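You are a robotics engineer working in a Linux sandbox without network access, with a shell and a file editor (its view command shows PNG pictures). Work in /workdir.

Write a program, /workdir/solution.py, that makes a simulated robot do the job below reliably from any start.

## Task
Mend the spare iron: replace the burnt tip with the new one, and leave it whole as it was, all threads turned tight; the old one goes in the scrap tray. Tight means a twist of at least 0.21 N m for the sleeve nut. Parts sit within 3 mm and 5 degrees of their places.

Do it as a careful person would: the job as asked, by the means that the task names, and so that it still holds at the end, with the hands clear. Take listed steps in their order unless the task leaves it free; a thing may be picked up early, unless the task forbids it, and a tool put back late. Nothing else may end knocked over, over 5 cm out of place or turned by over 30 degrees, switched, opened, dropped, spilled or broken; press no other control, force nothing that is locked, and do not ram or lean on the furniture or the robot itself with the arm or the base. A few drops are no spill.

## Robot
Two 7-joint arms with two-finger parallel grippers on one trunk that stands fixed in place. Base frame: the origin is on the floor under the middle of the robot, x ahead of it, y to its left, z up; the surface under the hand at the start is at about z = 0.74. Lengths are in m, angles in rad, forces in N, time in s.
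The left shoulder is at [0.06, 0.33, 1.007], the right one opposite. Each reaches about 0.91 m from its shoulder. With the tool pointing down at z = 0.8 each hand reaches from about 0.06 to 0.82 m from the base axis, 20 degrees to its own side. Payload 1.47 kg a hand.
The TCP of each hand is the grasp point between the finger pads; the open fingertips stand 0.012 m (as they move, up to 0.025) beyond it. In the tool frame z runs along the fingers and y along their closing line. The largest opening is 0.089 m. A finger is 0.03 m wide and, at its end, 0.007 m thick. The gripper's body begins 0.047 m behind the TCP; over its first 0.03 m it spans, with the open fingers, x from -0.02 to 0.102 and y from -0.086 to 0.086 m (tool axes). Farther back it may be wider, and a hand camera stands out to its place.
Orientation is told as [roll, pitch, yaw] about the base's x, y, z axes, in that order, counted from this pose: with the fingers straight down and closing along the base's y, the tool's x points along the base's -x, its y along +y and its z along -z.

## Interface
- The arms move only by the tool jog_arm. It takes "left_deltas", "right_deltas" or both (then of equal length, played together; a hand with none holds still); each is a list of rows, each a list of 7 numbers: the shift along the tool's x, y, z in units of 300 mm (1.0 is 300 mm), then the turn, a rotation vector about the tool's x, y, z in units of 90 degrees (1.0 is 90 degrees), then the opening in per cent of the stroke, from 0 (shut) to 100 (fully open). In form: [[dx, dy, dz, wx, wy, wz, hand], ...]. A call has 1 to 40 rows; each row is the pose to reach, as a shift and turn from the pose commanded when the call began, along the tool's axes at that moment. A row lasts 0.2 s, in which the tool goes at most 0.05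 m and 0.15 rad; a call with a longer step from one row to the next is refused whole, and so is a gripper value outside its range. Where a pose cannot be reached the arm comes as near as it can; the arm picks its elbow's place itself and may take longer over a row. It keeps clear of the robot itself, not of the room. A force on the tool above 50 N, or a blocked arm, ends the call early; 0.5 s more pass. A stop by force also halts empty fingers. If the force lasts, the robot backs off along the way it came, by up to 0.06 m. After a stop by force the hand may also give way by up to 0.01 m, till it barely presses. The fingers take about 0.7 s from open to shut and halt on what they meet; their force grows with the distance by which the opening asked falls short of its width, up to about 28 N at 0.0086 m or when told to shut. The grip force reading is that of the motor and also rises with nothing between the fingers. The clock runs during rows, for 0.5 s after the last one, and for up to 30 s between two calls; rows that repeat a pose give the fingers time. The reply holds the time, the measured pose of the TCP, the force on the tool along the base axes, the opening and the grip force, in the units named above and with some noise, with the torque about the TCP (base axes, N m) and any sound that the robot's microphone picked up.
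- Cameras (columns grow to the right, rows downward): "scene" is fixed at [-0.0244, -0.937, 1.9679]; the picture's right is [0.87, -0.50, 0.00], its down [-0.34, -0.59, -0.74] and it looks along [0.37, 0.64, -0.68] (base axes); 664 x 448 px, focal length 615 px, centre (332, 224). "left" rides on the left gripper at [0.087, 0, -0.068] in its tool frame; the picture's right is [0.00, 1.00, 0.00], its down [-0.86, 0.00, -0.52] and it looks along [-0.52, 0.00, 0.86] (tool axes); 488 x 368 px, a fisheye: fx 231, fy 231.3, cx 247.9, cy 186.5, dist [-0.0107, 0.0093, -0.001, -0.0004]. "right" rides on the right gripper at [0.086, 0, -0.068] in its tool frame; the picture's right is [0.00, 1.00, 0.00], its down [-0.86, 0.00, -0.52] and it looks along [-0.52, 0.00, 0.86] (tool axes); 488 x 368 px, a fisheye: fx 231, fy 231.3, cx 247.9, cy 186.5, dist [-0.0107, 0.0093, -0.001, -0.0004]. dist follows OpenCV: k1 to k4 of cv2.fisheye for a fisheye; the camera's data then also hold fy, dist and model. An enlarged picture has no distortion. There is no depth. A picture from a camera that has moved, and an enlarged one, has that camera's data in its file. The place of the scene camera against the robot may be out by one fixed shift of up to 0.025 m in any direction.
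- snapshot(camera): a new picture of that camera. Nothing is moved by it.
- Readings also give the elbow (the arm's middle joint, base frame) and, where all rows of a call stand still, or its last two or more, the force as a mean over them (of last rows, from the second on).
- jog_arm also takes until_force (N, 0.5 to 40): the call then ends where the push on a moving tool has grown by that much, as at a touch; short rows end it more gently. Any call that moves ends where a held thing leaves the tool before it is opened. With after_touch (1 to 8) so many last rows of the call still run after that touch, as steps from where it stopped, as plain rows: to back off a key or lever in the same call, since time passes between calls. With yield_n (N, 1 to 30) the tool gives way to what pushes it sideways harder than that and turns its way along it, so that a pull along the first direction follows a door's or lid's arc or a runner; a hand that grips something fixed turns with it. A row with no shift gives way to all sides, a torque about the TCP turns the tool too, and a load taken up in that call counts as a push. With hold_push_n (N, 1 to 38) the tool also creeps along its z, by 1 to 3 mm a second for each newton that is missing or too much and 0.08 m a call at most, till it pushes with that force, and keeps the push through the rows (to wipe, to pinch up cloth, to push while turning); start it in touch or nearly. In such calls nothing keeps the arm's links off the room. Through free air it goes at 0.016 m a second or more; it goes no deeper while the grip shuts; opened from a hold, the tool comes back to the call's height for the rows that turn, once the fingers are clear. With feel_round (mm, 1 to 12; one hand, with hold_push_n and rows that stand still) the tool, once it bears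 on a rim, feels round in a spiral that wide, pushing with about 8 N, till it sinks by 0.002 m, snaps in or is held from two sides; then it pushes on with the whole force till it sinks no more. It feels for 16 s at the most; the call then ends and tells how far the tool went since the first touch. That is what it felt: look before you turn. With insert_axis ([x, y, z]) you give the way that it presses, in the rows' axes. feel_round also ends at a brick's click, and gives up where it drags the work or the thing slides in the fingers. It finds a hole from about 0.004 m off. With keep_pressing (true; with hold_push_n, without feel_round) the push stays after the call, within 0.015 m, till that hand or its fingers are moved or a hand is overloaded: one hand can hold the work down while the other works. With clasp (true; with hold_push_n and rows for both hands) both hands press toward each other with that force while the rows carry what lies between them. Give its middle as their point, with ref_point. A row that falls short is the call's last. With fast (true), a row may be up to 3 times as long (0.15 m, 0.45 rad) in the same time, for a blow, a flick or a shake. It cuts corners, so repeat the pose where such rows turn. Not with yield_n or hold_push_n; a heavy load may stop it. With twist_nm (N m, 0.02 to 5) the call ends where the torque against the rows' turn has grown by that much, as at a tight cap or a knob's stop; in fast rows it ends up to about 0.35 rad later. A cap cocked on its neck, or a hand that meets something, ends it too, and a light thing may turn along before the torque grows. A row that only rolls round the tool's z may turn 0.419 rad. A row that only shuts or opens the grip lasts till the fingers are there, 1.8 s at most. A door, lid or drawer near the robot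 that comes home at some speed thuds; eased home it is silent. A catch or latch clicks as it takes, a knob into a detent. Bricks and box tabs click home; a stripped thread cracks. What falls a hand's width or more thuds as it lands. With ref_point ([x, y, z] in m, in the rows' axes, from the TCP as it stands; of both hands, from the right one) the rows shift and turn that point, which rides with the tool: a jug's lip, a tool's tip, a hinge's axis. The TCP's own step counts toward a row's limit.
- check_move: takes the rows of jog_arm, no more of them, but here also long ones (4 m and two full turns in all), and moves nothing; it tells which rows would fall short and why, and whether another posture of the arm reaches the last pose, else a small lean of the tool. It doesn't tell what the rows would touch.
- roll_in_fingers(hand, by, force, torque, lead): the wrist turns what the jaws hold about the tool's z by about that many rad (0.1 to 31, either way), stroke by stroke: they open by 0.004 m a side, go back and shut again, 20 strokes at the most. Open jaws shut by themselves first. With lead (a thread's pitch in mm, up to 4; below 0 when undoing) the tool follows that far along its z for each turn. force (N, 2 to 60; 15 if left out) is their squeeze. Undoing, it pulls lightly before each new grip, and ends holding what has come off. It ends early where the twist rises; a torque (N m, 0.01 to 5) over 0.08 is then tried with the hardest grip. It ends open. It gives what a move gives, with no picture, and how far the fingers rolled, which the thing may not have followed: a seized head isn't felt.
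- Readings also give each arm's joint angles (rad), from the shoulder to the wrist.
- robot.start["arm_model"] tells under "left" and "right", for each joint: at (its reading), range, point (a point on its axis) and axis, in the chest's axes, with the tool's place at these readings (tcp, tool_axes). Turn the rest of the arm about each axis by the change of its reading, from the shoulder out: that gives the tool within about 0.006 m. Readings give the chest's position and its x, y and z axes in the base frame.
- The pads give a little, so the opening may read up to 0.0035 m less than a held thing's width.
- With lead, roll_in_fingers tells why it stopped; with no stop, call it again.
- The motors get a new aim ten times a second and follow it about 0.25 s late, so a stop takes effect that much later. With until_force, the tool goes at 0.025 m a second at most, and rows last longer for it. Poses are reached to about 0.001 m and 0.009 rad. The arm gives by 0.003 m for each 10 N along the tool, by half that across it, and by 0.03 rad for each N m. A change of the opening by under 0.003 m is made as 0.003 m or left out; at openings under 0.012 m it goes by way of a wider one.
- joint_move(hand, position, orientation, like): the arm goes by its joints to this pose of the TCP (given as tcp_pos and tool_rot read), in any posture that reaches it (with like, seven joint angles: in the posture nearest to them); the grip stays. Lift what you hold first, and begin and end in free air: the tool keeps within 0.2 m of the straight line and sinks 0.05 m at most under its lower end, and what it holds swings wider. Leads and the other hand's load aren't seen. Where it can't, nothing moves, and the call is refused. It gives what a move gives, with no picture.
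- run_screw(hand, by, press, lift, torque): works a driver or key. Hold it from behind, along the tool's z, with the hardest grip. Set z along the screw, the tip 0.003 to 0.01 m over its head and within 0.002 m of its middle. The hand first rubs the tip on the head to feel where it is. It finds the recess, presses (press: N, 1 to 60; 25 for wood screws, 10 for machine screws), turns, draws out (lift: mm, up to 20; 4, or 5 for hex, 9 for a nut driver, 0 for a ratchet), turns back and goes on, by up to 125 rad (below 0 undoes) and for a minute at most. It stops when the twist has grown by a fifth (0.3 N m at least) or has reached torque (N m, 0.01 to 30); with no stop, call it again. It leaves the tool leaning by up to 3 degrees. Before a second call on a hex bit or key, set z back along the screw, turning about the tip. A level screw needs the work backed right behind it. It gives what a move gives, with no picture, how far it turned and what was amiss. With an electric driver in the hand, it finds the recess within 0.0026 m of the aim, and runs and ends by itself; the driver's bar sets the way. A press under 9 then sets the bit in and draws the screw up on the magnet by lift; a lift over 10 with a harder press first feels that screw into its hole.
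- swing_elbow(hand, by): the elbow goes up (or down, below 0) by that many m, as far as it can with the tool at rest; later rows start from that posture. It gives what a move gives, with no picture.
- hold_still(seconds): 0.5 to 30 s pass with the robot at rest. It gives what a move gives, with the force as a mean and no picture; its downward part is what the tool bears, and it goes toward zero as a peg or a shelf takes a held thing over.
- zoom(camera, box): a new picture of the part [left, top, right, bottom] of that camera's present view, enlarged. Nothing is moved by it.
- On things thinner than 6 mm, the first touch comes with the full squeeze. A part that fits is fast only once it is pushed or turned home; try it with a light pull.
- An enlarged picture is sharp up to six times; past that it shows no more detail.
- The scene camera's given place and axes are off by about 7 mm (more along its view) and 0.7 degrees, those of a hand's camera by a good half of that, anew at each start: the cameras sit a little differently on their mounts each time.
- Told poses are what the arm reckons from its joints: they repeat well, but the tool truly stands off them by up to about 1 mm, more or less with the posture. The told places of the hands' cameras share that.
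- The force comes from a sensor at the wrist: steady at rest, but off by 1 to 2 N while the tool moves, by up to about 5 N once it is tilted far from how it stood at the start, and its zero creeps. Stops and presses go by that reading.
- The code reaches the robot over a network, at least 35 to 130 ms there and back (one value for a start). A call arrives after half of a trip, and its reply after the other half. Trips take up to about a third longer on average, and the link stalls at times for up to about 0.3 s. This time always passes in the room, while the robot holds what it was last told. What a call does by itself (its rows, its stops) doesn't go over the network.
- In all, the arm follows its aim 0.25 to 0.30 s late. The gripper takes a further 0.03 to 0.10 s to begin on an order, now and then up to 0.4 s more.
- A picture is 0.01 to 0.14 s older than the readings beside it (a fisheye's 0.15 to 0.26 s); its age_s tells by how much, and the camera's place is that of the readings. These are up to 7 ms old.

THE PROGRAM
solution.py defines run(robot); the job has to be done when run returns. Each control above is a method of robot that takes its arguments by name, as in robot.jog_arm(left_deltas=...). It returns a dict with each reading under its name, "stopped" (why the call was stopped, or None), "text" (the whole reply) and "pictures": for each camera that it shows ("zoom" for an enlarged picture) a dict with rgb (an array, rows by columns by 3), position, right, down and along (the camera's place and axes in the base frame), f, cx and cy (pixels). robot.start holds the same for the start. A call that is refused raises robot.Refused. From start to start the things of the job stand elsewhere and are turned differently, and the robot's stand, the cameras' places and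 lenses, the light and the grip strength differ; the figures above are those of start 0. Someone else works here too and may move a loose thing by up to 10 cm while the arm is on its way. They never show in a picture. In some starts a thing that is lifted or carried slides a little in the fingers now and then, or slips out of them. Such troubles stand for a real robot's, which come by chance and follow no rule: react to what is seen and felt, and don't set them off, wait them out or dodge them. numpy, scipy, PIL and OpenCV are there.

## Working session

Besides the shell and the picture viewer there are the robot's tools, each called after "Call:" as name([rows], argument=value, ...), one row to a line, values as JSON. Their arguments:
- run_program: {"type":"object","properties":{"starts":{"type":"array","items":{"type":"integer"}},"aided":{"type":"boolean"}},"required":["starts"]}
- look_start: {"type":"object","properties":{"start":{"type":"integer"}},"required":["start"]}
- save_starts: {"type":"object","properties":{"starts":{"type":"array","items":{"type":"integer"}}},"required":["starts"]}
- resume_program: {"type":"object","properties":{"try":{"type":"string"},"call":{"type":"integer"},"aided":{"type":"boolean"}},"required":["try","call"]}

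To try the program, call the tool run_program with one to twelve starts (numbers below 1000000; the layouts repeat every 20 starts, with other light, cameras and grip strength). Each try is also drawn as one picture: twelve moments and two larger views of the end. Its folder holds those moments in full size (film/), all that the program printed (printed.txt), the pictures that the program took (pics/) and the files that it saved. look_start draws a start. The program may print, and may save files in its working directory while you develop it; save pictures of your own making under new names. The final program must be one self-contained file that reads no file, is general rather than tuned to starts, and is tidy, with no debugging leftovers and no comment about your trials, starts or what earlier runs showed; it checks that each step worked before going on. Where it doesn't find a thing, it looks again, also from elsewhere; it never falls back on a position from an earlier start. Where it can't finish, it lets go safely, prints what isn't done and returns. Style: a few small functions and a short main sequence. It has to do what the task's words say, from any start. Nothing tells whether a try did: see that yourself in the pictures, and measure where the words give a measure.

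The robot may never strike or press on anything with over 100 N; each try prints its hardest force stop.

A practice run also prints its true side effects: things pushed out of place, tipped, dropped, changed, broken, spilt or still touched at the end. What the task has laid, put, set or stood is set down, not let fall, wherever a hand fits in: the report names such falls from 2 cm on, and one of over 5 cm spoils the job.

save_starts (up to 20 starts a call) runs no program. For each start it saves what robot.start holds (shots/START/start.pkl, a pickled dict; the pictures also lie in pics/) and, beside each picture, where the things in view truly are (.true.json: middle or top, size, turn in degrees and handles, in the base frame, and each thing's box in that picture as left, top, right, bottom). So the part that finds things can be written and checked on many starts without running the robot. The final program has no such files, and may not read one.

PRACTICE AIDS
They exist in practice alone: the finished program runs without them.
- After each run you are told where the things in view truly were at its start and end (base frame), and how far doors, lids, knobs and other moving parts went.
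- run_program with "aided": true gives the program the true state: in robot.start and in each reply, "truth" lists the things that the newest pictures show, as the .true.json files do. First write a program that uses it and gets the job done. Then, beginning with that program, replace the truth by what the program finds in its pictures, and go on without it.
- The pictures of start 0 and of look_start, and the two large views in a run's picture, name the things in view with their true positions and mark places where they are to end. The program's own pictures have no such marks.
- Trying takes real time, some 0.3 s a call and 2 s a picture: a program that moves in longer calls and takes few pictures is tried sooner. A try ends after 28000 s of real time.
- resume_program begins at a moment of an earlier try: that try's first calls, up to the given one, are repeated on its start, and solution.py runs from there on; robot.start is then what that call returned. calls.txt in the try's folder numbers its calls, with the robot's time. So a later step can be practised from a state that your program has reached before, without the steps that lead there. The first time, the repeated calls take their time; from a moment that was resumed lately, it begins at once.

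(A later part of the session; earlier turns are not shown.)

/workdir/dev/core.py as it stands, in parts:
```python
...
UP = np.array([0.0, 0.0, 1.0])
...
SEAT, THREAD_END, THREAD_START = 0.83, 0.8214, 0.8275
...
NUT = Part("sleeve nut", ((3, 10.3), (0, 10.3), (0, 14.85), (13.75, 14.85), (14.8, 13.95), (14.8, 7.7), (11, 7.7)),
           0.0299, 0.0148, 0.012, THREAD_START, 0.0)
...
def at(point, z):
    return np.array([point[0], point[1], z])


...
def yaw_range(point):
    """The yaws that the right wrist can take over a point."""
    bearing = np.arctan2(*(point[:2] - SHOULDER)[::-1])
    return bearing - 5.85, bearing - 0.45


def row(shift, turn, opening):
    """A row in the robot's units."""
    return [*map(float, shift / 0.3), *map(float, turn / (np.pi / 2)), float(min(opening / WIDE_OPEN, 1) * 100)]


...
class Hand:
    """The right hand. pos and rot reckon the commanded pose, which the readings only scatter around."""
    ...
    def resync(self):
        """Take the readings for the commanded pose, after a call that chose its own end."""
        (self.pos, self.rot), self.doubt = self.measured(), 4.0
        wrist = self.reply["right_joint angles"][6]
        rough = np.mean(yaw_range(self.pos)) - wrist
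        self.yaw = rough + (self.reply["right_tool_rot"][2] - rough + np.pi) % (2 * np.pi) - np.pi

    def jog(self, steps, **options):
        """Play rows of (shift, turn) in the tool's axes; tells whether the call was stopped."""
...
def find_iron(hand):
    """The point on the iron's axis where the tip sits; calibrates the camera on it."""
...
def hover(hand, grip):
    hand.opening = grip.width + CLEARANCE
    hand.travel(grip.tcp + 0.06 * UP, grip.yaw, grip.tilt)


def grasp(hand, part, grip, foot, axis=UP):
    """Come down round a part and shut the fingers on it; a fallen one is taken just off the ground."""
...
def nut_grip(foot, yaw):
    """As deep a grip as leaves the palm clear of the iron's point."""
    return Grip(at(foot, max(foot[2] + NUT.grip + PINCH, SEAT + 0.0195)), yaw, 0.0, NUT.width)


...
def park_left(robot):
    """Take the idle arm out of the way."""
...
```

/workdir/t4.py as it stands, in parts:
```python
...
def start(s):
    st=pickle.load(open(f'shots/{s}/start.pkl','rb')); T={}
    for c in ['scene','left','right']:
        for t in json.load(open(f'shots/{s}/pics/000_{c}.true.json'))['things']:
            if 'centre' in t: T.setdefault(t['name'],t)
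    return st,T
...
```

View /workdir/runs/027_start115/film.png

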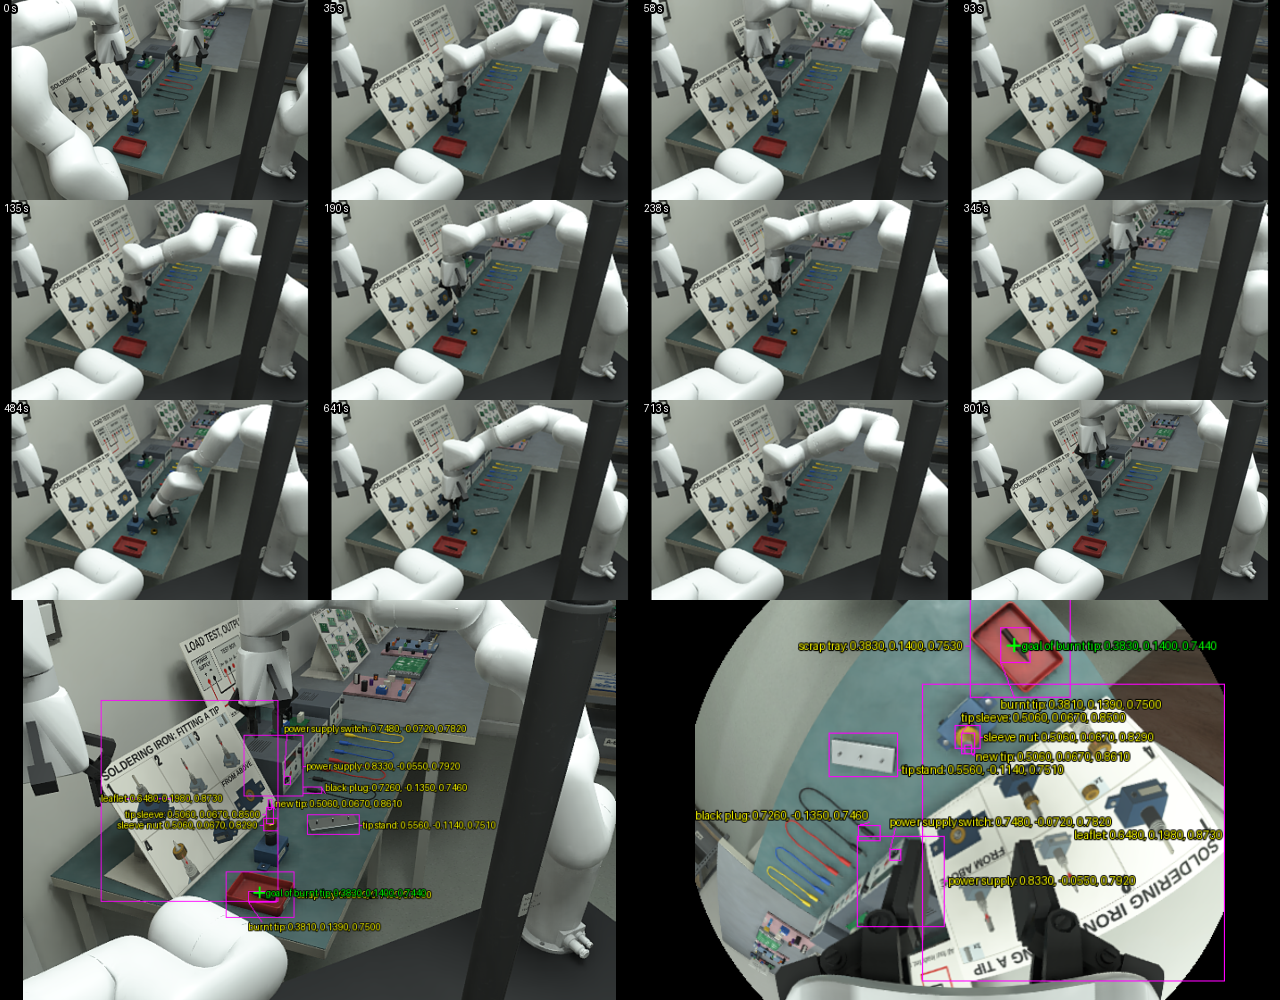

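```bash
cd /workdir && cat > dev/probe.py <<'EOF'


def run(robot):
    robot.start = {**robot.start, "pictures": robot.snapshot(camera="right")["pictures"]}
    hand = Hand(robot)
    hand.resync()
    foot = at(hand.pos, THREAD_END)
    grip = nut_grip(foot, yaw_range(foot)[1] - 2.5)
    hover(hand, grip)
    grasp(hand, NUT, grip, foot)
    zero = robot.hold_still(seconds=1)["right_torque"][2]
    out = []
    for _ in range(22):
        hand.reply = robot.jog_arm(right_deltas=[row(np.zeros(3), UP * -0.012, 0)] * 2)
        out.append(round(hand.reply["right_torque"][2] - zero, 3))
    print("twist while undoing:", out)
EOF
cat dev/core.py dev/probe.py > solution.py
```

```text
(no output)
```

Call:
resume_program(try="026_start106", call=308)

```text
start 106: the program ran to its end; ended at 553 s after 29 calls; force stops 0; side effects: iron nut is still touched; picture: runs/028_start106/film.png
truly, at the start (base frame, m): new tip middle [0.409, -0.232, 0.783], turned -67.0 degrees; tip sleeve middle [0.405, -0.06, 0.851], turned -90.0 degrees; sleeve nut middle [0.405, -0.06, 0.829], turned -90.0 degrees; burnt tip middle [0.405, -0.06, 0.861], turned -90.0 degrees; scrap tray top [0.37, 0.078, 0.744], turned -90.0 degrees; power supply switch middle [0.478, -0.329, 0.782], turned to -12.0 degrees (shut -12.0, open 12.0); tip stand middle [0.446, -0.216, 0.751], turned 23.0 degrees; black plug middle [0.418, -0.359, 0.746], turned -90.0 degrees; power supply middle [0.55, -0.378, 0.792], turned -90.0 degrees; black test lead middle [0.317, -0.39, 0.743]; black plug middle [0.424, -0.421, 0.746], turned -90.0 degrees; scrap tray middle [0.37, 0.078, 0.753], turned -90.0 degrees; red plug middle [0.425, -0.482, 0.746], turned -90.0 degrees; leaflet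 middle [0.689, -0.054, 0.873], turned -86.0 degrees; red test lead middle [0.317, -0.512, 0.743]; red plug middle [0.417, -0.544, 0.746], turned -90.0 degrees
truly, at the end (base frame, m): new tip middle [0.405, -0.06, 0.861], turned -67.0 degrees; tip sleeve middle [0.405, -0.06, 0.85], turned -99.0 degrees; sleeve nut middle [0.405, -0.06, 0.829], turned -72.0 degrees; burnt tip middle [0.371, 0.077, 0.75], turned -67.0 degrees; scrap tray top [0.37, 0.078, 0.744], turned -90.0 degrees; scrap tray middle [0.37, 0.078, 0.753], turned -90.0 degrees; tip stand middle [0.446, -0.216, 0.751], turned 23.0 degrees; leaflet middle [0.689, -0.054, 0.873], turned -86.0 degrees; power supply switch middle [0.478, -0.329, 0.782], turned to -12.0 degrees (shut -12.0, open 12.0); black plug middle [0.418, -0.359, 0.746], turned -90.0 degrees; power supply middle [0.55, -0.378, 0.792], turned -90.0 degrees; black test lead middle [0.317, -0.39, 0.743]; black plug middle [0.424, -0.421, 0.746], turned -90.0 degrees; red plug middle [0.425, -0.482, 0.746], turned -90.0 degrees
truly, parts that move: power supply switch turns from -12 (shut) to 12 (open) degrees: -12 at the start, -12 to -12 on the way, -12 at the end
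twist while undoing: [-0.14, -0.21, -0.15, -0.15, -0.28, -0.2, -0.22, -0.33, -0.3, -0.16, -0.16, -0.26, -0.13, -0.13, -0.15, -0.14, -0.15, -0.13, -0.11, -0.15, 0.01, -0.12]
```

```bash
cd /workdir && cat > dev/probe.py <<'EOF'


def run(robot):
    robot.start = {**robot.start, "pictures": robot.snapshot(camera="right")["pictures"]}
    hand = Hand(robot)
    hand.resync()
    foot = at(hand.pos, THREAD_END)
    grip = nut_grip(foot, yaw_range(foot)[1] - 2.5)
    hover(hand, grip)
    grasp(hand, NUT, grip, foot)

    def twist():
        return np.mean([robot.hold_still(seconds=0.5)["right_torque"][2] for _ in range(16)])

    def angle():
        truth = robot.snapshot(camera="right").get("truth") or []
        return [t.get("yaw") for t in truth if t["name"] == "sleeve nut"]

    zero = twist()
    print("at rest", round(zero, 3), angle())
    for k in range(10):
        hand.reply = robot.jog_arm(right_deltas=[row(np.zeros(3), UP * 0.006, 0)] * 2)
        print(k, "wrist", hand.reply["right_tool_rot"][2], "twist", round(twist() - zero, 3), "nut", angle())
EOF
cat dev/core.py dev/probe.py > solution.py
```

```text
(no output)
```

Call:
resume_program(try="026_start106", call=308, aided=true)

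```text
start 106: the program ran to its end; ended at 734 s after 203 calls; force stops 0; side effects: iron nut is still touched; picture: runs/029_start106/film.png
truly, at the start (base frame, m): new tip middle [0.409, -0.232, 0.783], turned -67.0 degrees; tip sleeve middle [0.405, -0.06, 0.851], turned -90.0 degrees; sleeve nut middle [0.405, -0.06, 0.829], turned -90.0 degrees; burnt tip middle [0.405, -0.06, 0.861], turned -90.0 degrees; scrap tray top [0.37, 0.078, 0.744], turned -90.0 degrees; power supply switch middle [0.478, -0.329, 0.782], turned to -12.0 degrees (shut -12.0, open 12.0); tip stand middle [0.446, -0.216, 0.751], turned 23.0 degrees; black plug middle [0.418, -0.359, 0.746], turned -90.0 degrees; power supply middle [0.55, -0.378, 0.792], turned -90.0 degrees; black test lead middle [0.317, -0.39, 0.743]; black plug middle [0.424, -0.421, 0.746], turned -90.0 degrees; scrap tray middle [0.37, 0.078, 0.753], turned -90.0 degrees; red plug middle [0.425, -0.482, 0.746], turned -90.0 degrees; leaflet middle [0.689, -0.054, 0.873], turned -86.0 degrees; red test lead middle [0.317, -0.512, 0.743]; red plug middle [0.417, -0.544, 0.746], turned -90.0 degrees
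truly, at the end (base frame, m): new tip middle [0.405, -0.06, 0.861], turned -67.0 degrees; tip sleeve middle [0.405, -0.06, 0.85], turned -99.0 degrees; sleeve nut middle [0.405, -0.06, 0.829], turned -88.0 degrees; burnt tip middle [0.371, 0.077, 0.75], turned -67.0 degrees; scrap tray top [0.37, 0.078, 0.744], turned -90.0 degrees; scrap tray middle [0.37, 0.078, 0.753], turned -90.0 degrees; tip stand middle [0.446, -0.216, 0.751], turned 23.0 degrees; leaflet middle [0.689, -0.054, 0.873], turned -86.0 degrees; power supply switch middle [0.478, -0.329, 0.782], turned to -12.0 degrees (shut -12.0, open 12.0); black plug middle [0.418, -0.359, 0.746], turned -90.0 degrees; power supply middle [0.55, -0.378, 0.792], turned -90.0 degrees; black test lead middle [0.317, -0.39, 0.743]; black plug middle [0.424, -0.421, 0.746], turned -90.0 degrees; red plug middle [0.425, -0.482, 0.746], turned -90.0 degrees
truly, parts that move: power supply switch turns from -12 (shut) to 12 (open) degrees: -12 at the start, -12 to -12 on the way, -12 at the end
at rest 0.04 [-85.0]
0 wrist -2.285 twist 0.061 nut [-85.0]
1 wrist -2.29 twist 0.065 nut [-85.0]
2 wrist -2.297 twist 0.039 nut [-85.0]
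3 wrist -2.299 twist 0.054 nut [-86.0]
4 wrist -2.307 twist 0.039 nut [-86.0]
5 wrist -2.312 twist 0.064 nut [-87.0]
6 wrist -2.319 twist 0.096 nut [-87.0]
7 wrist -2.325 twist 0.056 nut [-87.0]
8 wrist -2.332 twist 0.029 nut [-88.0]
9 wrist -2.337 twist 0.086 nut [-88.0]
```

```bash
cd /workdir && cat > dev/probe.py <<'EOF'


def run(robot):
    shot = robot.snapshot(camera="right")
    robot.start = {**robot.start, "pictures": shot["pictures"]}
    hand = Hand(robot)
    hand.resync()
    if robot.start["clock"] < 5:
        park_left(robot)
        foot = at(find_iron(hand), THREAD_END)
    else:
        foot = at(hand.pos, THREAD_END)
    grip = nut_grip(foot, yaw_range(foot)[1] - 2.5)
    hover(hand, grip)

    def angle():
        truth = robot.snapshot(camera="right").get("truth") or []
        return [(t.get("yaw"), t["centre"][2]) for t in truth if t["name"] == "sleeve nut"]

    for rate, limit in ((0.02, 0.15), (0.02, 0.21), (0.02, 0.21), (0.02, 0.26), (0.02, 0.3), (0.02, 0.35), (0.02, 0.4)):
        grasp(hand, NUT, grip._replace(yaw=hand.yaw), foot)
        before, a = hand.reply["right_tool_rot"][2], angle()
        hand.jog([(np.zeros(3), UP * rate * k) for k in range(1, 21)], twist_nm=limit)
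        print(limit, "turned", round(before - hand.reply["right_tool_rot"][2], 3), "nut", a, angle(),
              "T", hand.reply["right_torque"][2], "|", (hand.reply["stopped"] or "")[:160])
        hand.held = None
        hand.grip(NUT.width + 0.009)
EOF
cat dev/core.py dev/probe.py > solution.py; grep -l -i "roll_in" runs/*/log.txt | tail -2; grep -h "roll" runs/025_start3[5-9]/log.txt | cut -c1-420 | head -12
```

```text
 #308 roll t499  {'hand': 'right', 'by': 2.0, 'force': 30, 'torque': 0.3, 'lead': 1.0} p 0.5049 0.067 0.8493 r -0.003 0.002 -2.613 F 0.21 -0.03 0.62 T 0.0 w 0.0444 0.0 q7 -0.077 | the twist at the wrist rose to the torque asked for fingers rolled: 0.175 strokes: 2
 #309 roll t511  {'hand': 'right', 'by': 2.0, 'force': 30, 'torque': 0.3, 'lead': 1.0} p 0.505 0.0671 0.8494 r -0.003 0.002 -2.644 F 0.0 0.13 0.59 T 0.0 w 0.0444 0.1 q7 -0.038 | the twist at the wrist rose to the torque asked for fingers rolled: 0.017 strokes: 2
 #303 roll t500  {'hand': 'right', 'by': 2.0, 'force': 30, 'torque': 0.3, 'lead': 1.0} p 0.4048 0.0904 0.8487 r -0.002 0.005 -1.962 F 0.2 -0.19 0.66 T 0.01 w 0.0444 0.1 q7 -0.195 | the twist at the wrist rose to the torque asked for fingers rolled: 0.175 strokes: 2
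 #304 roll t512  {'hand': 'right', 'by': 2.0, 'force': 30, 'torque': 0.3, 'lead': 1.0} p 0.4048 0.0902 0.8488 r -0.003 0.007 -2.063 F -0.15 -0.09 0.45 T 0.01 w 0.0444 0.0 q7 -0.101 | the twist at the wrist rose to the torque asked for fingers rolled: 0.017 strokes: 2
 #282 roll t463  {'hand': 'right', 'by': 2.0, 'force': 30, 'torque': 0.3, 'lead': 1.0} p 0.4045 0.0395 0.8496 r 0.002 -0.006 -1.702 F 0.01 0.76 -0.3 T -0.02 w 0.0445 0.0 q7 -0.63 | the twist at the wrist rose to the torque asked for fingers rolled: 0.471 strokes: 2
 #283 roll t479  {'hand': 'right', 'by': 2.0, 'force': 30, 'torque': 0.3, 'lead': 1.0} p 0.4053 0.0404 0.8493 r 0.004 0.0 -2.81 F -0.14 0.17 -0.23 T -0.01 w 0.0445 0.1 q7 0.45 | the twist at the wrist rose to the torque asked for fingers rolled: 1.065 strokes: 3
 #310 roll t555  {'hand': 'right', 'by': 2.0, 'force': 30, 'torque': 0.3, 'lead': 1.0} p 0.4055 -0.0094 0.8495 r -0.002 0.005 -2.044 F -0.29 -0.86 -0.25 T -0.01 w 0.0444 0.0 q7 -0.199 | the twist at the wrist rose to the torque asked for fingers rolled: 0.017 strokes: 2
 #311 roll t568  {'hand': 'right', 'by': 2.0, 'force': 30, 'torque': 0.3, 'lead': 1.0} p 0.4057 -0.0091 0.8495 r -0.002 0.006 -2.096 F -0.28 -0.88 -0.21 T -0.01 w 0.0444 0.1 q7 -0.152 | the twist at the wrist rose to the torque asked for fingers rolled: 0.017 strokes: 2
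 #327 roll t554  {'hand': 'right', 'by': 2.0, 'force': 30, 'torque': 0.3, 'lead': 1.0} p 0.455 0.0894 0.8487 r 0.0 0.0 -1.87 F -0.11 0.36 -0.78 T 0.0 w 0.0444 0.1 q7 -0.471 | the twist at the wrist rose to the torque asked for fingers rolled: 0.471 strokes: 2
 #328 roll t566  {'hand': 'right', 'by': 2.0, 'force': 30, 'torque': 0.3, 'lead': 1.0} p 0.455 0.0902 0.8487 r 0.002 0.0 -1.936 F 0.1 -0.03 -0.58 T 0.01 w 0.0444 0.1 q7 -0.405 | the twist at the wrist rose to the torque asked for fingers rolled: 0.017 strokes: 2
```

Call:
resume_program(try="026_start106", call=308, aided=true)

```text
start 106: the program ran to its end; ended at 559 s after 46 calls; force stops 0; side effects: none; picture: runs/030_start106/film.png
truly, at the start (base frame, m): new tip middle [0.409, -0.232, 0.783], turned -67.0 degrees; tip sleeve middle [0.405, -0.06, 0.851], turned -90.0 degrees; sleeve nut middle [0.405, -0.06, 0.829], turned -90.0 degrees; burnt tip middle [0.405, -0.06, 0.861], turned -90.0 degrees; scrap tray top [0.37, 0.078, 0.744], turned -90.0 degrees; power supply switch middle [0.478, -0.329, 0.782], turned to -12.0 degrees (shut -12.0, open 12.0); tip stand middle [0.446, -0.216, 0.751], turned 23.0 degrees; black plug middle [0.418, -0.359, 0.746], turned -90.0 degrees; power supply middle [0.55, -0.378, 0.792], turned -90.0 degrees; black test lead middle [0.317, -0.39, 0.743]; black plug middle [0.424, -0.421, 0.746], turned -90.0 degrees; scrap tray middle [0.37, 0.078, 0.753], turned -90.0 degrees; red plug middle [0.425, -0.482, 0.746], turned -90.0 degrees; leaflet middle [0.689, -0.054, 0.873], turned -86.0 degrees; red test lead middle [0.317, -0.512, 0.743]; red plug middle [0.417, -0.544, 0.746], turned -90.0 degrees
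truly, at the end (base frame, m): new tip middle [0.405, -0.06, 0.861], turned -67.0 degrees; tip sleeve middle [0.405, -0.06, 0.85], turned -99.0 degrees; sleeve nut middle [0.405, -0.06, 0.829], turned -85.0 degrees; burnt tip middle [0.371, 0.077, 0.75], turned -67.0 degrees; scrap tray top [0.37, 0.078, 0.744], turned -90.0 degrees; scrap tray middle [0.37, 0.078, 0.753], turned -90.0 degrees; tip stand middle [0.446, -0.216, 0.751], turned 23.0 degrees; leaflet middle [0.689, -0.054, 0.873], turned -86.0 degrees; power supply switch middle [0.478, -0.329, 0.782], turned to -12.0 degrees (shut -12.0, open 12.0); black plug middle [0.418, -0.359, 0.746], turned -90.0 degrees; power supply middle [0.55, -0.378, 0.792], turned -90.0 degrees; black test lead middle [0.317, -0.39, 0.743]; black plug middle [0.424, -0.421, 0.746], turned -90.0 degrees; red plug middle [0.425, -0.482, 0.746], turned -90.0 degrees
truly, parts that move: power supply switch turns from -12 (shut) to 12 (open) degrees: -12 at the start, -12 to -12 on the way, -12 at the end
0.15 turned 0.002 nut [(-85.0, 0.829)] [(-85.0, 0.829)] T -0.16 | stopped in row 2 (right hand): the torque grew by the amount asked; the commanded pose is now the measured one
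0.21 turned 0.006 nut [(-85.0, 0.829)] [(-85.0, 0.829)] T -0.07 | stopped in row 2 (right hand): the torque grew by the amount asked; the commanded pose is now the measured one
0.21 turned 0.001 nut [(-85.0, 0.829)] [(-85.0, 0.829)] T -0.12 | stopped in row 3 (right hand): the torque grew by the amount asked; the commanded pose is now the measured one
0.26 turned 0.004 nut [(-85.0, 0.829)] [(-85.0, 0.829)] T -0.06 | stopped in row 3 (right hand): the torque grew by the amount asked; the commanded pose is now the measured one
0.3 turned 0.005 nut [(-85.0, 0.829)] [(-85.0, 0.829)] T -0.11 | stopped in row 3 (right hand): the torque grew by the amount asked; the commanded pose is now the measured one
0.35 turned 0.009 nut [(-85.0, 0.829)] [(-85.0, 0.829)] T -0.05 | stopped in row 3 (right hand): the torque grew by the amount asked; the commanded pose is now the measured one
0.4 turned 0.007 nut [(-85.0, 0.829)] [(-85.0, 0.829)] T -0.07 | stopped in row 3 (right hand): the torque grew by the amount asked; the commanded pose is now the measured one
```

Call:
resume_program(try="026_start106", call=1, aided=true)

```text
start 106: the program ran to its end; ended at 98 s after 86 calls; force stops 0; side effects: none; picture: runs/031_start106/film.png
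truly, at the start (base frame, m): new tip middle [0.409, -0.232, 0.783], turned -67.0 degrees; tip sleeve middle [0.405, -0.06, 0.851], turned -90.0 degrees; sleeve nut middle [0.405, -0.06, 0.829], turned -90.0 degrees; burnt tip middle [0.405, -0.06, 0.861], turned -90.0 degrees; scrap tray top [0.37, 0.078, 0.744], turned -90.0 degrees; power supply switch middle [0.478, -0.329, 0.782], turned to -12.0 degrees (shut -12.0, open 12.0); tip stand middle [0.446, -0.216, 0.751], turned 23.0 degrees; black plug middle [0.418, -0.359, 0.746], turned -90.0 degrees; power supply middle [0.55, -0.378, 0.792], turned -90.0 degrees; black test lead middle [0.317, -0.39, 0.743]; black plug middle [0.424, -0.421, 0.746], turned -90.0 degrees; scrap tray middle [0.37, 0.078, 0.753], turned -90.0 degrees; red plug middle [0.425, -0.482, 0.746], turned -90.0 degrees; leaflet middle [0.689, -0.054, 0.873], turned -86.0 degrees; red test lead middle [0.317, -0.512, 0.743]; red plug middle [0.417, -0.544, 0.746], turned -90.0 degrees
truly, at the end (base frame, m): new tip middle [0.409, -0.232, 0.783], turned -67.0 degrees; tip sleeve middle [0.405, -0.06, 0.85], turned -92.0 degrees; sleeve nut middle [0.405, -0.06, 0.829], turned -121.0 degrees; burnt tip middle [0.405, -0.06, 0.861], turned -91.0 degrees; scrap tray top [0.37, 0.078, 0.744], turned -90.0 degrees; scrap tray middle [0.37, 0.078, 0.753], turned -90.0 degrees; tip stand middle [0.446, -0.216, 0.751], turned 23.0 degrees; leaflet middle [0.689, -0.054, 0.873], turned -86.0 degrees; power supply switch middle [0.478, -0.329, 0.782], turned to -12.0 degrees (shut -12.0, open 12.0); black plug middle [0.418, -0.359, 0.746], turned -90.0 degrees; power supply middle [0.55, -0.378, 0.792], turned -90.0 degrees; black test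 lead middle [0.317, -0.39, 0.743]; black plug middle [0.424, -0.421, 0.746], turned -90.0 degrees; red plug middle [0.425, -0.482, 0.746], turned -90.0 degrees
truly, parts that move: power supply switch turns from -12 (shut) to 12 (open) degrees: -12 at the start, -12 to -12 on the way, -12 at the end
0.15 turned 0.129 nut [(-90.0, 0.829)] [(-95.0, 0.829)] T -0.08 | stopped in row 8 (right hand): the torque grew by the amount asked; the commanded pose is now the measured one
0.21 turned 0.253 nut [(-95.0, 0.829)] [(-109.0, 0.829)] T -0.06 | stopped in row 14 (right hand): the torque grew by the amount asked; the commanded pose is now the measured one
0.21 turned 0.021 nut [(-109.0, 0.829)] [(-110.0, 0.829)] T -0.16 | stopped in row 3 (right hand): the torque grew by the amount asked; the commanded pose is now the measured one
0.26 turned 0.08 nut [(-110.0, 0.829)] [(-114.0, 0.829)] T -0.18 | stopped in row 6 (right hand): the torque grew by the amount asked; the commanded pose is now the measured one
0.3 turned 0.074 nut [(-114.0, 0.829)] [(-117.0, 0.829)] T -0.08 | stopped in row 5 (right hand): the torque grew by the amount asked; the commanded pose is now the measured one
0.35 turned 0.035 nut [(-117.0, 0.829)] [(-119.0, 0.829)] T -0.03 | stopped in row 3 (right hand): the torque grew by the amount asked; the commanded pose is now the measured one
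0.4 turned 0.05 nut [(-119.0, 0.829)] [(-121.0, 0.829)] T -0.11 | stopped in row 4 (right hand): the torque grew by the amount asked; the commanded pose is now the measured one
```

```bash
cd /workdir && sed -i 's/for rate, limit in .*/for rate, limit in ((0.02, 0.21), (0.02, 0.3)):/' dev/probe.py && sed -i 's/\[:160\]/[:70]/' dev/probe.py && cat dev/core.py dev/probe.py > solution.py && python -m py_compile solution.py
```

```text
(no output)
```

Call:
resume_program(try="027_start110", call=312)

```text
start 110: the program ran to its end; ended at 550 s after 16 calls; force stops 0; side effects: none; picture: runs/032_start110/film.png
truly, at the start (base frame, m): new tip middle [0.415, -0.126, 0.783], turned -112.0 degrees; tip sleeve middle [0.505, -0.01, 0.851], turned -90.0 degrees; sleeve nut middle [0.505, -0.01, 0.829], turned -90.0 degrees; burnt tip middle [0.505, -0.01, 0.861], turned -90.0 degrees; scrap tray top [0.47, 0.128, 0.744], turned -90.0 degrees; tip stand middle [0.452, -0.141, 0.751], turned -22.0 degrees; power supply switch middle [0.578, -0.279, 0.782], turned to -12.0 degrees (shut -12.0, open 12.0); black plug middle [0.518, -0.309, 0.746], turned -90.0 degrees; black test lead middle [0.417, -0.34, 0.743]; black plug middle [0.524, -0.371, 0.746], turned -90.0 degrees; power supply middle [0.65, -0.328, 0.792], turned -90.0 degrees; scrap tray middle [0.47, 0.128, 0.753], turned -90.0 degrees; red plug middle [0.525, -0.432, 0.746], turned -90.0 degrees; red test lead middle [0.417, -0.462, 0.743]; leaflet middle [0.736, -0.007, 0.873], turned -94.0 degrees; red plug middle [0.517, -0.494, 0.746], turned -90.0 degrees
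truly, at the end (base frame, m): new tip middle [0.505, -0.01, 0.861], turned -107.0 degrees; tip sleeve middle [0.505, -0.01, 0.85], turned -177.0 degrees; sleeve nut middle [0.505, -0.01, 0.829], turned 32.0 degrees; burnt tip middle [0.469, 0.127, 0.75], turned -95.0 degrees; scrap tray top [0.47, 0.128, 0.744], turned -90.0 degrees; tip stand middle [0.452, -0.141, 0.751], turned -22.0 degrees; scrap tray middle [0.47, 0.128, 0.753], turned -90.0 degrees; leaflet middle [0.736, -0.007, 0.873], turned -94.0 degrees; power supply switch middle [0.578, -0.279, 0.782], turned to -12.0 degrees (shut -12.0, open 12.0); black plug middle [0.518, -0.309, 0.746], turned -90.0 degrees; power supply middle [0.65, -0.328, 0.792], turned -90.0 degrees; black test lead middle [0.417, -0.34, 0.743]; black plug middle [0.524, -0.371, 0.746], turned -90.0 degrees; red plug middle [0.525, -0.432, 0.746], turned -90.0 degrees
truly, parts that move: power supply switch turns from -12 (shut) to 12 (open) degrees: -12 at the start, -12 to -12 on the way, -12 at the end
0.21 turned 0.009 nut [] [] T -0.21 | stopped in row 3 (right hand): the torque grew by the amount asked; th
0.3 turned 0.009 nut [] [] T -0.2 | stopped in row 3 (right hand): the torque grew by the amount asked; th
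```

Call:
resume_program(try="027_start111", call=296)

```text
start 111: the program ran to its end; ended at 515 s after 16 calls; force stops 0; side effects: none; picture: runs/033_start111/film.png
truly, at the start (base frame, m): new tip middle [0.549, -0.198, 0.783], turned -60.0 degrees; tip sleeve middle [0.505, -0.06, 0.851], turned -90.0 degrees; sleeve nut middle [0.505, -0.06, 0.829], turned -90.0 degrees; burnt tip middle [0.505, -0.06, 0.861], turned -90.0 degrees; scrap tray top [0.424, -0.075, 0.744], turned -167.0 degrees; scrap tray middle [0.424, -0.075, 0.753], turned -167.0 degrees; black test lead middle [0.417, -0.39, 0.743]; power supply switch middle [0.578, -0.329, 0.782], turned to -12.0 degrees (shut -12.0, open 12.0); black plug middle [0.518, -0.359, 0.746], turned -90.0 degrees; black plug middle [0.524, -0.421, 0.746], turned -90.0 degrees
truly, at the end (base frame, m): new tip middle [0.505, -0.06, 0.861], turned -56.0 degrees; tip sleeve middle [0.505, -0.06, 0.85], turned -89.0 degrees; sleeve nut middle [0.505, -0.06, 0.829], turned 35.0 degrees; burnt tip middle [0.424, -0.077, 0.75], turned -51.0 degrees; scrap tray top [0.424, -0.075, 0.744], turned -167.0 degrees; scrap tray middle [0.424, -0.075, 0.753], turned -167.0 degrees; tip stand middle [0.583, -0.178, 0.751], turned 30.0 degrees; power supply switch middle [0.578, -0.329, 0.782], turned to -12.0 degrees (shut -12.0, open 12.0); leaflet middle [0.8, -0.047, 0.873], turned -91.0 degrees; black plug middle [0.518, -0.359, 0.746], turned -90.0 degrees; power supply middle [0.65, -0.378, 0.792], turned -90.0 degrees; black test lead middle [0.417, -0.39, 0.743]; black plug middle [0.524, -0.421, 0.746], turned -90.0 degrees; red plug middle [0.525, -0.482, 0.746], turned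 -90.0 degrees
truly, parts that move: power supply switch turns from -12 (shut) to 12 (open) degrees: -12 at the start, -12 to -12 on the way, -12 at the end
0.21 turned 0.007 nut [] [] T -0.12 | stopped in row 2 (right hand): the torque grew by the amount asked; th
0.3 turned 0.014 nut [] [] T -0.09 | stopped in row 3 (right hand): the torque grew by the amount asked; th
```

Call:
resume_program(try="027_start112", call=289)

```text
start 112: the program ran to its end; ended at 512 s after 16 calls; force stops 0; side effects: none; picture: runs/034_start112/film.png
truly, at the start (base frame, m): new tip middle [0.339, -0.081, 0.783], turned -77.0 degrees; tip sleeve middle [0.405, 0.09, 0.851], turned -90.0 degrees; sleeve nut middle [0.405, 0.09, 0.829], turned -90.0 degrees; burnt tip middle [0.405, 0.09, 0.861], turned -90.0 degrees; scrap tray top [0.321, 0.066, 0.744], turned 26.0 degrees; power supply switch middle [0.478, -0.179, 0.782], turned to -12.0 degrees (shut -12.0, open 12.0); tip stand middle [0.378, -0.073, 0.751], turned 13.0 degrees; black plug middle [0.418, -0.209, 0.746], turned -90.0 degrees; power supply middle [0.55, -0.228, 0.792], turned -90.0 degrees; scrap tray middle [0.321, 0.066, 0.753], turned 26.0 degrees; black test lead middle [0.317, -0.24, 0.743]; black plug middle [0.424, -0.271, 0.746], turned -90.0 degrees; red plug middle [0.425, -0.332, 0.746], turned -90.0 degrees; red test lead middle [0.317, -0.362, 0.743]
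truly, at the end (base frame, m): new tip middle [0.405, 0.09, 0.861], turned -77.0 degrees; tip sleeve middle [0.405, 0.09, 0.85], turned -98.0 degrees; sleeve nut middle [0.405, 0.09, 0.829], turned 15.0 degrees; burnt tip middle [0.323, 0.067, 0.75], turned -39.0 degrees; scrap tray top [0.321, 0.066, 0.744], turned 26.0 degrees; scrap tray middle [0.321, 0.066, 0.753], turned 26.0 degrees; tip stand middle [0.378, -0.073, 0.751], turned 13.0 degrees; leaflet middle [0.694, 0.079, 0.873], turned -92.0 degrees; power supply switch middle [0.478, -0.179, 0.782], turned to -12.0 degrees (shut -12.0, open 12.0); black plug middle [0.418, -0.209, 0.746], turned -90.0 degrees; power supply middle [0.55, -0.228, 0.792], turned -90.0 degrees; black test lead middle [0.317, -0.24, 0.743]; black plug middle [0.424, -0.271, 0.746], turned -90.0 degrees; red plug middle [0.425, -0.332, 0.746], turned -90.0 degrees
truly, parts that move: power supply switch turns from -12 (shut) to 12 (open) degrees: -12 at the start, -12 to -12 on the way, -12 at the end
0.21 turned 0.019 nut [] [] T -0.18 | stopped in row 3 (right hand): the torque grew by the amount asked; th
0.3 turned 0.035 nut [] [] T 0.0 | stopped in row 3 (right hand): the torque grew by the amount asked; th
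```

Call:
resume_program(try="027_start113", call=296)

```text
start 113: the program ran to its end; ended at 519 s after 16 calls; force stops 0; side effects: none; picture: runs/035_start113/film.png
truly, at the start (base frame, m): new tip middle [0.344, -0.165, 0.783], turned -102.0 degrees; tip sleeve middle [0.405, -0.01, 0.851], turned -90.0 degrees; sleeve nut middle [0.405, -0.01, 0.829], turned -90.0 degrees; burnt tip middle [0.405, -0.01, 0.861], turned -90.0 degrees; scrap tray top [0.37, 0.128, 0.744], turned -90.0 degrees; scrap tray middle [0.37, 0.128, 0.753], turned -90.0 degrees; leaflet middle [0.596, -0.019, 0.873], turned -95.0 degrees; power supply switch middle [0.478, -0.28, 0.782], turned to -12.0 degrees (shut -12.0, open 12.0); tip stand middle [0.384, -0.173, 0.751], turned -12.0 degrees; black plug middle [0.418, -0.309, 0.746], turned -90.0 degrees; black test lead middle [0.316, -0.34, 0.743]; power supply middle [0.55, -0.328, 0.792], turned -90.0 degrees; black plug middle [0.424, -0.371, 0.746], turned -90.0 degrees
truly, at the end (base frame, m): new tip middle [0.405, -0.01, 0.861], turned -105.0 degrees; tip sleeve middle [0.405, -0.01, 0.85], turned -85.0 degrees; sleeve nut middle [0.405, -0.01, 0.829], turned 19.0 degrees; burnt tip middle [0.373, 0.129, 0.749], turned -63.0 degrees; scrap tray top [0.37, 0.128, 0.744], turned -90.0 degrees; scrap tray middle [0.37, 0.128, 0.753], turned -90.0 degrees; leaflet middle [0.596, -0.019, 0.873], turned -95.0 degrees; tip stand middle [0.384, -0.173, 0.751], turned -12.0 degrees; power supply switch middle [0.478, -0.28, 0.782], turned to -12.0 degrees (shut -12.0, open 12.0); black plug middle [0.418, -0.309, 0.746], turned -90.0 degrees; power supply middle [0.55, -0.328, 0.792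], turned -90.0 degrees; black test lead middle [0.316, -0.34, 0.743]; black plug middle [0.424, -0.371, 0.746], turned -90.0 degrees; red plug middle [0.425, -0.432, 0.746], turned -90.0 degrees
truly, parts that move: power supply switch turns from -12 (shut) to 12 (open) degrees: -12 at the start, -12 to -12 on the way, -12 at the end
0.21 turned 0.008 nut [] [] T -0.16 | stopped in row 3 (right hand): the torque grew by the amount asked; th
0.3 turned 0.018 nut [] [] T -0.06 | stopped in row 3 (right hand): the torque grew by the amount asked; th
```

Call:
resume_program(try="027_start114", call=291)

```text
start 114: the program ran to its end; ended at 496 s after 16 calls; force stops 0; side effects: none; picture: runs/036_start114/film.png
truly, at the start (base frame, m): new tip middle [0.443, -0.109, 0.783], turned -63.0 degrees; tip sleeve middle [0.405, 0.04, 0.851], turned -90.0 degrees; sleeve nut middle [0.405, 0.04, 0.829], turned -90.0 degrees; burnt tip middle [0.405, 0.04, 0.861], turned -90.0 degrees; scrap tray top [0.37, 0.178, 0.744], turned -90.0 degrees; power supply switch middle [0.478, -0.229, 0.782], turned to -12.0 degrees (shut -12.0, open 12.0); scrap tray middle [0.37, 0.178, 0.753], turned -90.0 degrees; black plug middle [0.418, -0.259, 0.746], turned -90.0 degrees; tip stand middle [0.478, -0.09, 0.751], turned 27.0 degrees; power supply middle [0.55, -0.278, 0.792], turned -90.0 degrees; black test lead middle [0.317, -0.29, 0.743]; black plug middle [0.424, -0.321, 0.746], turned -90.0 degrees; red plug middle [0.425, -0.382, 0.746], turned -90.0 degrees; red test lead middle [0.317, -0.412, 0.743]
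truly, at the end (base frame, m): new tip middle [0.405, 0.04, 0.861], turned -64.0 degrees; tip sleeve middle [0.405, 0.04, 0.85], turned -74.0 degrees; sleeve nut middle [0.405, 0.04, 0.829], turned 20.0 degrees; burnt tip middle [0.372, 0.177, 0.75], turned -83.0 degrees; scrap tray top [0.37, 0.178, 0.744], turned -90.0 degrees; scrap tray middle [0.37, 0.178, 0.753], turned -90.0 degrees; tip stand middle [0.478, -0.09, 0.751], turned 27.0 degrees; leaflet middle [0.689, 0.043, 0.873], turned -89.0 degrees; power supply switch middle [0.478, -0.229, 0.782], turned to -12.0 degrees (shut -12.0, open 12.0); black plug middle [0.418, -0.259, 0.746], turned -90.0 degrees; power supply middle [0.55, -0.278, 0.792], turned -90.0 degrees; black test lead middle [0.317, -0.29, 0.743]; black plug middle [0.424, -0.321, 0.746], turned -90.0 degrees; red plug middle [0.425, -0.382, 0.746], turned -90.0 degrees
truly, parts that move: power supply switch turns from -12 (shut) to 12 (open) degrees: -12 at the start, -12 to -12 on the way, -12 at the end
0.21 turned 0.007 nut [] [] T -0.04 | stopped in row 3 (right hand): the torque grew by the amount asked; th
0.3 turned 0.014 nut [] [] T -0.18 | stopped in row 3 (right hand): the torque grew by the amount asked; th
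```

Call:
resume_program(try="027_start115", call=423)

```text
start 115: the program ran to its end; ended at 818 s after 16 calls; force stops 0; side effects: none; picture: runs/037_start115/film.png
truly, at the start (base frame, m): new tip middle [0.548, -0.153, 0.783], turned -12.0 degrees; tip sleeve middle [0.506, 0.067, 0.851], turned -45.0 degrees; sleeve nut middle [0.506, 0.067, 0.829], turned -45.0 degrees; burnt tip middle [0.506, 0.067, 0.861], turned -45.0 degrees; scrap tray top [0.383, 0.14, 0.744], turned -45.0 degrees; leaflet middle [0.648, 0.198, 0.873], turned -52.0 degrees; scrap tray middle [0.383, 0.14, 0.753], turned -45.0 degrees; tip stand middle [0.556, -0.114, 0.751], turned 78.0 degrees
truly, at the end (base frame, m): new tip middle [0.506, 0.067, 0.861], turned -41.0 degrees; tip sleeve middle [0.506, 0.067, 0.85], turned -39.0 degrees; sleeve nut middle [0.506, 0.067, 0.829], turned 74.0 degrees; burnt tip middle [0.381, 0.139, 0.75], turned -50.0 degrees; scrap tray top [0.383, 0.14, 0.744], turned -45.0 degrees; scrap tray middle [0.383, 0.14, 0.753], turned -45.0 degrees; leaflet middle [0.648, 0.198, 0.873], turned -52.0 degrees; tip stand middle [0.556, -0.114, 0.751], turned 78.0 degrees; power supply switch middle [0.748, -0.072, 0.782], turned to -12.0 degrees (shut -12.0, open 12.0); black plug middle [0.726, -0.135, 0.746], turned -45.0 degrees; power supply middle [0.833, -0.055, 0.792], turned -45.0 degrees; black test lead middle [0.677, -0.229, 0.743]; black plug middle [0.774, -0.175, 0.746], turned -45.0 degrees; red plug middle [0.818, -0.217, 0.746], turned -45.0 degrees
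truly, parts that move: power supply switch turns from -12 (shut) to 12 (open) degrees: -12 at the start, -12 to -12 on the way, -12 at the end
0.21 turned 0.005 nut [] [] T -0.09 | stopped in row 3 (right hand): the torque grew by the amount asked; th
0.3 turned 0.007 nut [] [] T -0.08 | stopped in row 2 (right hand): the torque grew by the amount asked; th
```

Call:
resume_program(try="027_start116", call=291)

```text
start 116: the program ran to its end; ended at 508 s after 16 calls; force stops 0; side effects: none; picture: runs/038_start116/film.png
truly, at the start (base frame, m): new tip middle [0.427, -0.059, 0.783], turned -116.0 degrees; tip sleeve middle [0.405, 0.09, 0.851], turned -90.0 degrees; sleeve nut middle [0.405, 0.09, 0.829], turned -90.0 degrees; burnt tip middle [0.405, 0.09, 0.861], turned -90.0 degrees; scrap tray top [0.37, 0.228, 0.744], turned -90.0 degrees; scrap tray middle [0.37, 0.228, 0.753], turned -90.0 degrees; power supply switch middle [0.478, -0.18, 0.782], turned to -12.0 degrees (shut -12.0, open 12.0); tip stand middle [0.463, -0.076, 0.751], turned -26.0 degrees; leaflet middle [0.7, 0.103, 0.873], turned -88.0 degrees; black plug middle [0.418, -0.209, 0.746], turned -90.0 degrees; power supply middle [0.55, -0.228, 0.792], turned -90.0 degrees; black test lead middle [0.316, -0.24, 0.743]; black plug middle [0.424, -0.271, 0.746], turned -90.0 degrees; red plug middle [0.425, -0.332, 0.746], turned -90.0 degrees
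truly, at the end (base frame, m): new tip middle [0.405, 0.09, 0.861], turned -116.0 degrees; tip sleeve middle [0.405, 0.09, 0.85], turned -97.0 degrees; sleeve nut middle [0.405, 0.09, 0.829], turned 23.0 degrees; burnt tip middle [0.367, 0.229, 0.75], turned -82.0 degrees; scrap tray top [0.37, 0.228, 0.744], turned -90.0 degrees; scrap tray middle [0.37, 0.228, 0.753], turned -90.0 degrees; tip stand middle [0.463, -0.076, 0.751], turned -26.0 degrees; leaflet middle [0.7, 0.103, 0.873], turned -88.0 degrees; power supply switch middle [0.478, -0.18, 0.782], turned to -12.0 degrees (shut -12.0, open 12.0); black plug middle [0.418, -0.209, 0.746], turned -90.0 degrees; power supply middle [0.55, -0.228, 0.792], turned -90.0 degrees; black test lead middle [0.316, -0.24, 0.743]; black plug middle [0.424, -0.271, 0.746], turned -90.0 degrees; red plug middle [0.425, -0.332, 0.746], turned -90.0 degrees
truly, parts that move: power supply switch turns from -12 (shut) to 12 (open) degrees: -12 at the start, -12 to -12 on the way, -12 at the end
0.21 turned 0.005 nut [] [] T -0.08 | stopped in row 2 (right hand): the torque grew by the amount asked; th
0.3 turned 0.004 nut [] [] T -0.15 | stopped in row 3 (right hand): the torque grew by the amount asked; th
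```

Call:
resume_program(try="027_start117", call=293)

```text
start 117: the program ran to its end; ended at 515 s after 16 calls; force stops 0; side effects: none; picture: runs/039_start117/film.png
truly, at the start (base frame, m): new tip middle [0.274, -0.118, 0.783], turned -63.0 degrees; tip sleeve middle [0.405, 0.04, 0.851], turned -90.0 degrees; sleeve nut middle [0.405, 0.04, 0.829], turned -90.0 degrees; burnt tip middle [0.405, 0.04, 0.861], turned -90.0 degrees; scrap tray top [0.37, 0.178, 0.744], turned -90.0 degrees; power supply switch middle [0.478, -0.229, 0.782], turned to -12.0 degrees (shut -12.0, open 12.0); power supply middle [0.55, -0.278, 0.792], turned -90.0 degrees; leaflet middle [0.574, 0.04, 0.873], turned -85.0 degrees; black plug middle [0.418, -0.259, 0.746], turned -90.0 degrees; tip stand middle [0.309, -0.1, 0.751], turned 27.0 degrees; black plug middle [0.424, -0.321, 0.746], turned -90.0 degrees; scrap tray middle [0.37, 0.178, 0.753], turned -90.0 degrees; black test lead middle [0.317, -0.29, 0.743]; red plug middle [0.425, -0.382, 0.746], turned -90.0 degrees; door lever middle [0.872, 0.512, 1.021], turned to -0.0 degrees (shut 0.0, open 40.0); red test lead middle [0.317, -0.412, 0.743]
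truly, at the end (base frame, m): new tip middle [0.405, 0.04, 0.861], turned -63.0 degrees; tip sleeve middle [0.405, 0.04, 0.85], turned -81.0 degrees; sleeve nut middle [0.405, 0.04, 0.829], turned 16.0 degrees; burnt tip middle [0.37, 0.179, 0.75], turned -152.0 degrees; scrap tray top [0.37, 0.178, 0.744], turned -90.0 degrees; leaflet middle [0.574, 0.04, 0.873], turned -85.0 degrees; scrap tray middle [0.37, 0.178, 0.753], turned -90.0 degrees; tip stand middle [0.309, -0.1, 0.751], turned 27.0 degrees; power supply switch middle [0.478, -0.229, 0.782], turned to -12.0 degrees (shut -12.0, open 12.0); black plug middle [0.418, -0.259, 0.746], turned -90.0 degrees; power supply middle [0.55, -0.278, 0.792], turned -90.0 degrees; black test lead middle [0.317, -0.29, 0.743]; black plug middle [0.424, -0.321, 0.746], turned -90.0 degrees
truly, parts that move: power supply switch turns from -12 (shut) to 12 (open) degrees: -12 at the start, -12 to -12 on the way, -12 at the end; door lever turns from 0 (shut) to 40 (open) degrees: -0 at the start, -0 to -0 on the way, -0 at the end
0.21 turned 0.005 nut [] [] T -0.07 | stopped in row 2 (right hand): the torque grew by the amount asked; th
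0.3 turned 0.016 nut [] [] T -0.03 | stopped in row 3 (right hand): the torque grew by the amount asked; th
```

Call:
resume_program(try="027_start118", call=290)

```text
start 118: the program ran to its end; ended at 499 s after 16 calls; force stops 0; side effects: none; picture: runs/040_start118/film.png
truly, at the start (base frame, m): new tip middle [0.319, -0.109, 0.783], turned -90.0 degrees; tip sleeve middle [0.405, -0.01, 0.851], turned -90.0 degrees; sleeve nut middle [0.405, -0.01, 0.829], turned -90.0 degrees; burnt tip middle [0.405, -0.01, 0.861], turned -90.0 degrees; scrap tray top [0.37, 0.128, 0.744], turned -90.0 degrees; power supply switch middle [0.478, -0.28, 0.782], turned to -12.0 degrees (shut -12.0, open 12.0); scrap tray middle [0.37, 0.128, 0.753], turned -90.0 degrees; tip stand middle [0.359, -0.109, 0.751], turned 0.0 degrees; black plug middle [0.418, -0.309, 0.746], turned -90.0 degrees; black test lead middle [0.316, -0.34, 0.743]; power supply middle [0.55, -0.328, 0.792], turned -90.0 degrees; black plug middle [0.424, -0.371, 0.746], turned -90.0 degrees; leaflet middle [0.632, -0.003, 0.873], turned -86.0 degrees; red plug middle [0.425, -0.432, 0.746], turned -90.0 degrees
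truly, at the end (base frame, m): new tip middle [0.405, -0.01, 0.861], turned -89.0 degrees; tip sleeve middle [0.404, -0.01, 0.85], turned -93.0 degrees; sleeve nut middle [0.405, -0.01, 0.829], turned 16.0 degrees; burnt tip middle [0.371, 0.127, 0.75], turned -87.0 degrees; scrap tray top [0.37, 0.128, 0.744], turned -90.0 degrees; tip stand middle [0.359, -0.109, 0.751], turned 0.0 degrees; scrap tray middle [0.37, 0.128, 0.753], turned -90.0 degrees; leaflet middle [0.632, -0.003, 0.873], turned -86.0 degrees; power supply switch middle [0.478, -0.28, 0.782], turned to -12.0 degrees (shut -12.0, open 12.0); black plug middle [0.418, -0.309, 0.746], turned -90.0 degrees; power supply middle [0.55, -0.328, 0.792], turned -90.0 degrees; black test lead middle [0.316, -0.34, 0.743]; black plug middle [0.424, -0.371, 0.746], turned -90.0 degrees; red plug middle [0.425, -0.432, 0.746], turned -90.0 degrees
truly, parts that move: power supply switch turns from -12 (shut) to 12 (open) degrees: -12 at the start, -12 to -12 on the way, -12 at the end
0.21 turned 0.391 nut [] [] T 0.29 | 
0.3 turned 0.391 nut [] [] T 0.29 |
```

Call:
resume_program(try="027_start119", call=291)

```text
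start 119: the program ran to its end; ended at 491 s after 16 calls; force stops 0; side effects: none; picture: runs/041_start119/film.png
truly, at the start (base frame, m): new tip middle [0.311, -0.055, 0.783], turned -61.0 degrees; tip sleeve middle [0.455, 0.09, 0.851], turned -90.0 degrees; sleeve nut middle [0.455, 0.09, 0.829], turned -90.0 degrees; burnt tip middle [0.455, 0.09, 0.861], turned -90.0 degrees; scrap tray top [0.42, 0.228, 0.744], turned -90.0 degrees; scrap tray middle [0.42, 0.228, 0.753], turned -90.0 degrees; power supply switch middle [0.528, -0.18, 0.782], turned to -12.0 degrees (shut -12.0, open 12.0); tip stand middle [0.346, -0.036, 0.751], turned 29.0 degrees; black plug middle [0.468, -0.209, 0.746], turned -90.0 degrees; black test lead middle [0.366, -0.24, 0.743]; power supply middle [0.6, -0.228, 0.792], turned -90.0 degrees
truly, at the end (base frame, m): new tip middle [0.455, 0.09, 0.861], turned -61.0 degrees; tip sleeve middle [0.455, 0.09, 0.85], turned -80.0 degrees; sleeve nut middle [0.455, 0.09, 0.829], turned 34.0 degrees; burnt tip middle [0.421, 0.227, 0.75], turned -85.0 degrees; scrap tray top [0.42, 0.228, 0.744], turned -90.0 degrees; scrap tray middle [0.42, 0.228, 0.753], turned -90.0 degrees; tip stand middle [0.346, -0.036, 0.751], turned 29.0 degrees; leaflet middle [0.742, 0.085, 0.873], turned -96.0 degrees; power supply switch middle [0.528, -0.18, 0.782], turned to -12.0 degrees (shut -12.0, open 12.0); black plug middle [0.468, -0.209, 0.746], turned -90.0 degrees; power supply middle [0.6, -0.228, 0.792], turned -90.0 degrees; black test lead middle [0.366, -0.24, 0.743]; black plug middle [0.474, -0.271, 0.746], turned -90.0 degrees; red plug middle [0.475, -0.332, 0.746], turned -90.0 degrees
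truly, parts that move: power supply switch turns from -12 (shut) to 12 (open) degrees: -12 at the start, -12 to -12 on the way, -12 at the end
0.21 turned 0.144 nut [] [] T -0.21 | stopped in row 9 (right hand): the torque grew by the amount asked; th
0.3 turned 0.021 nut [] [] T -0.05 | stopped in row 3 (right hand): the torque grew by the amount asked; th
```

```bash
cd /workdir && cp dev/core.py solution.py && md5sum solution.py runs/027_start119/solution.py runs/026_start100/solution.py
```

```text
5b95f5d5ad12449558974915e6cdeb0d  solution.py
5b95f5d5ad12449558974915e6cdeb0d  runs/027_start119/solution.py
5b95f5d5ad12449558974915e6cdeb0d  runs/026_start100/solution.py
```

```bash
cd /workdir && cat dev/core.py dev/probe.py > solution.py && python -m py_compile solution.py
```

```text
(no output)
```

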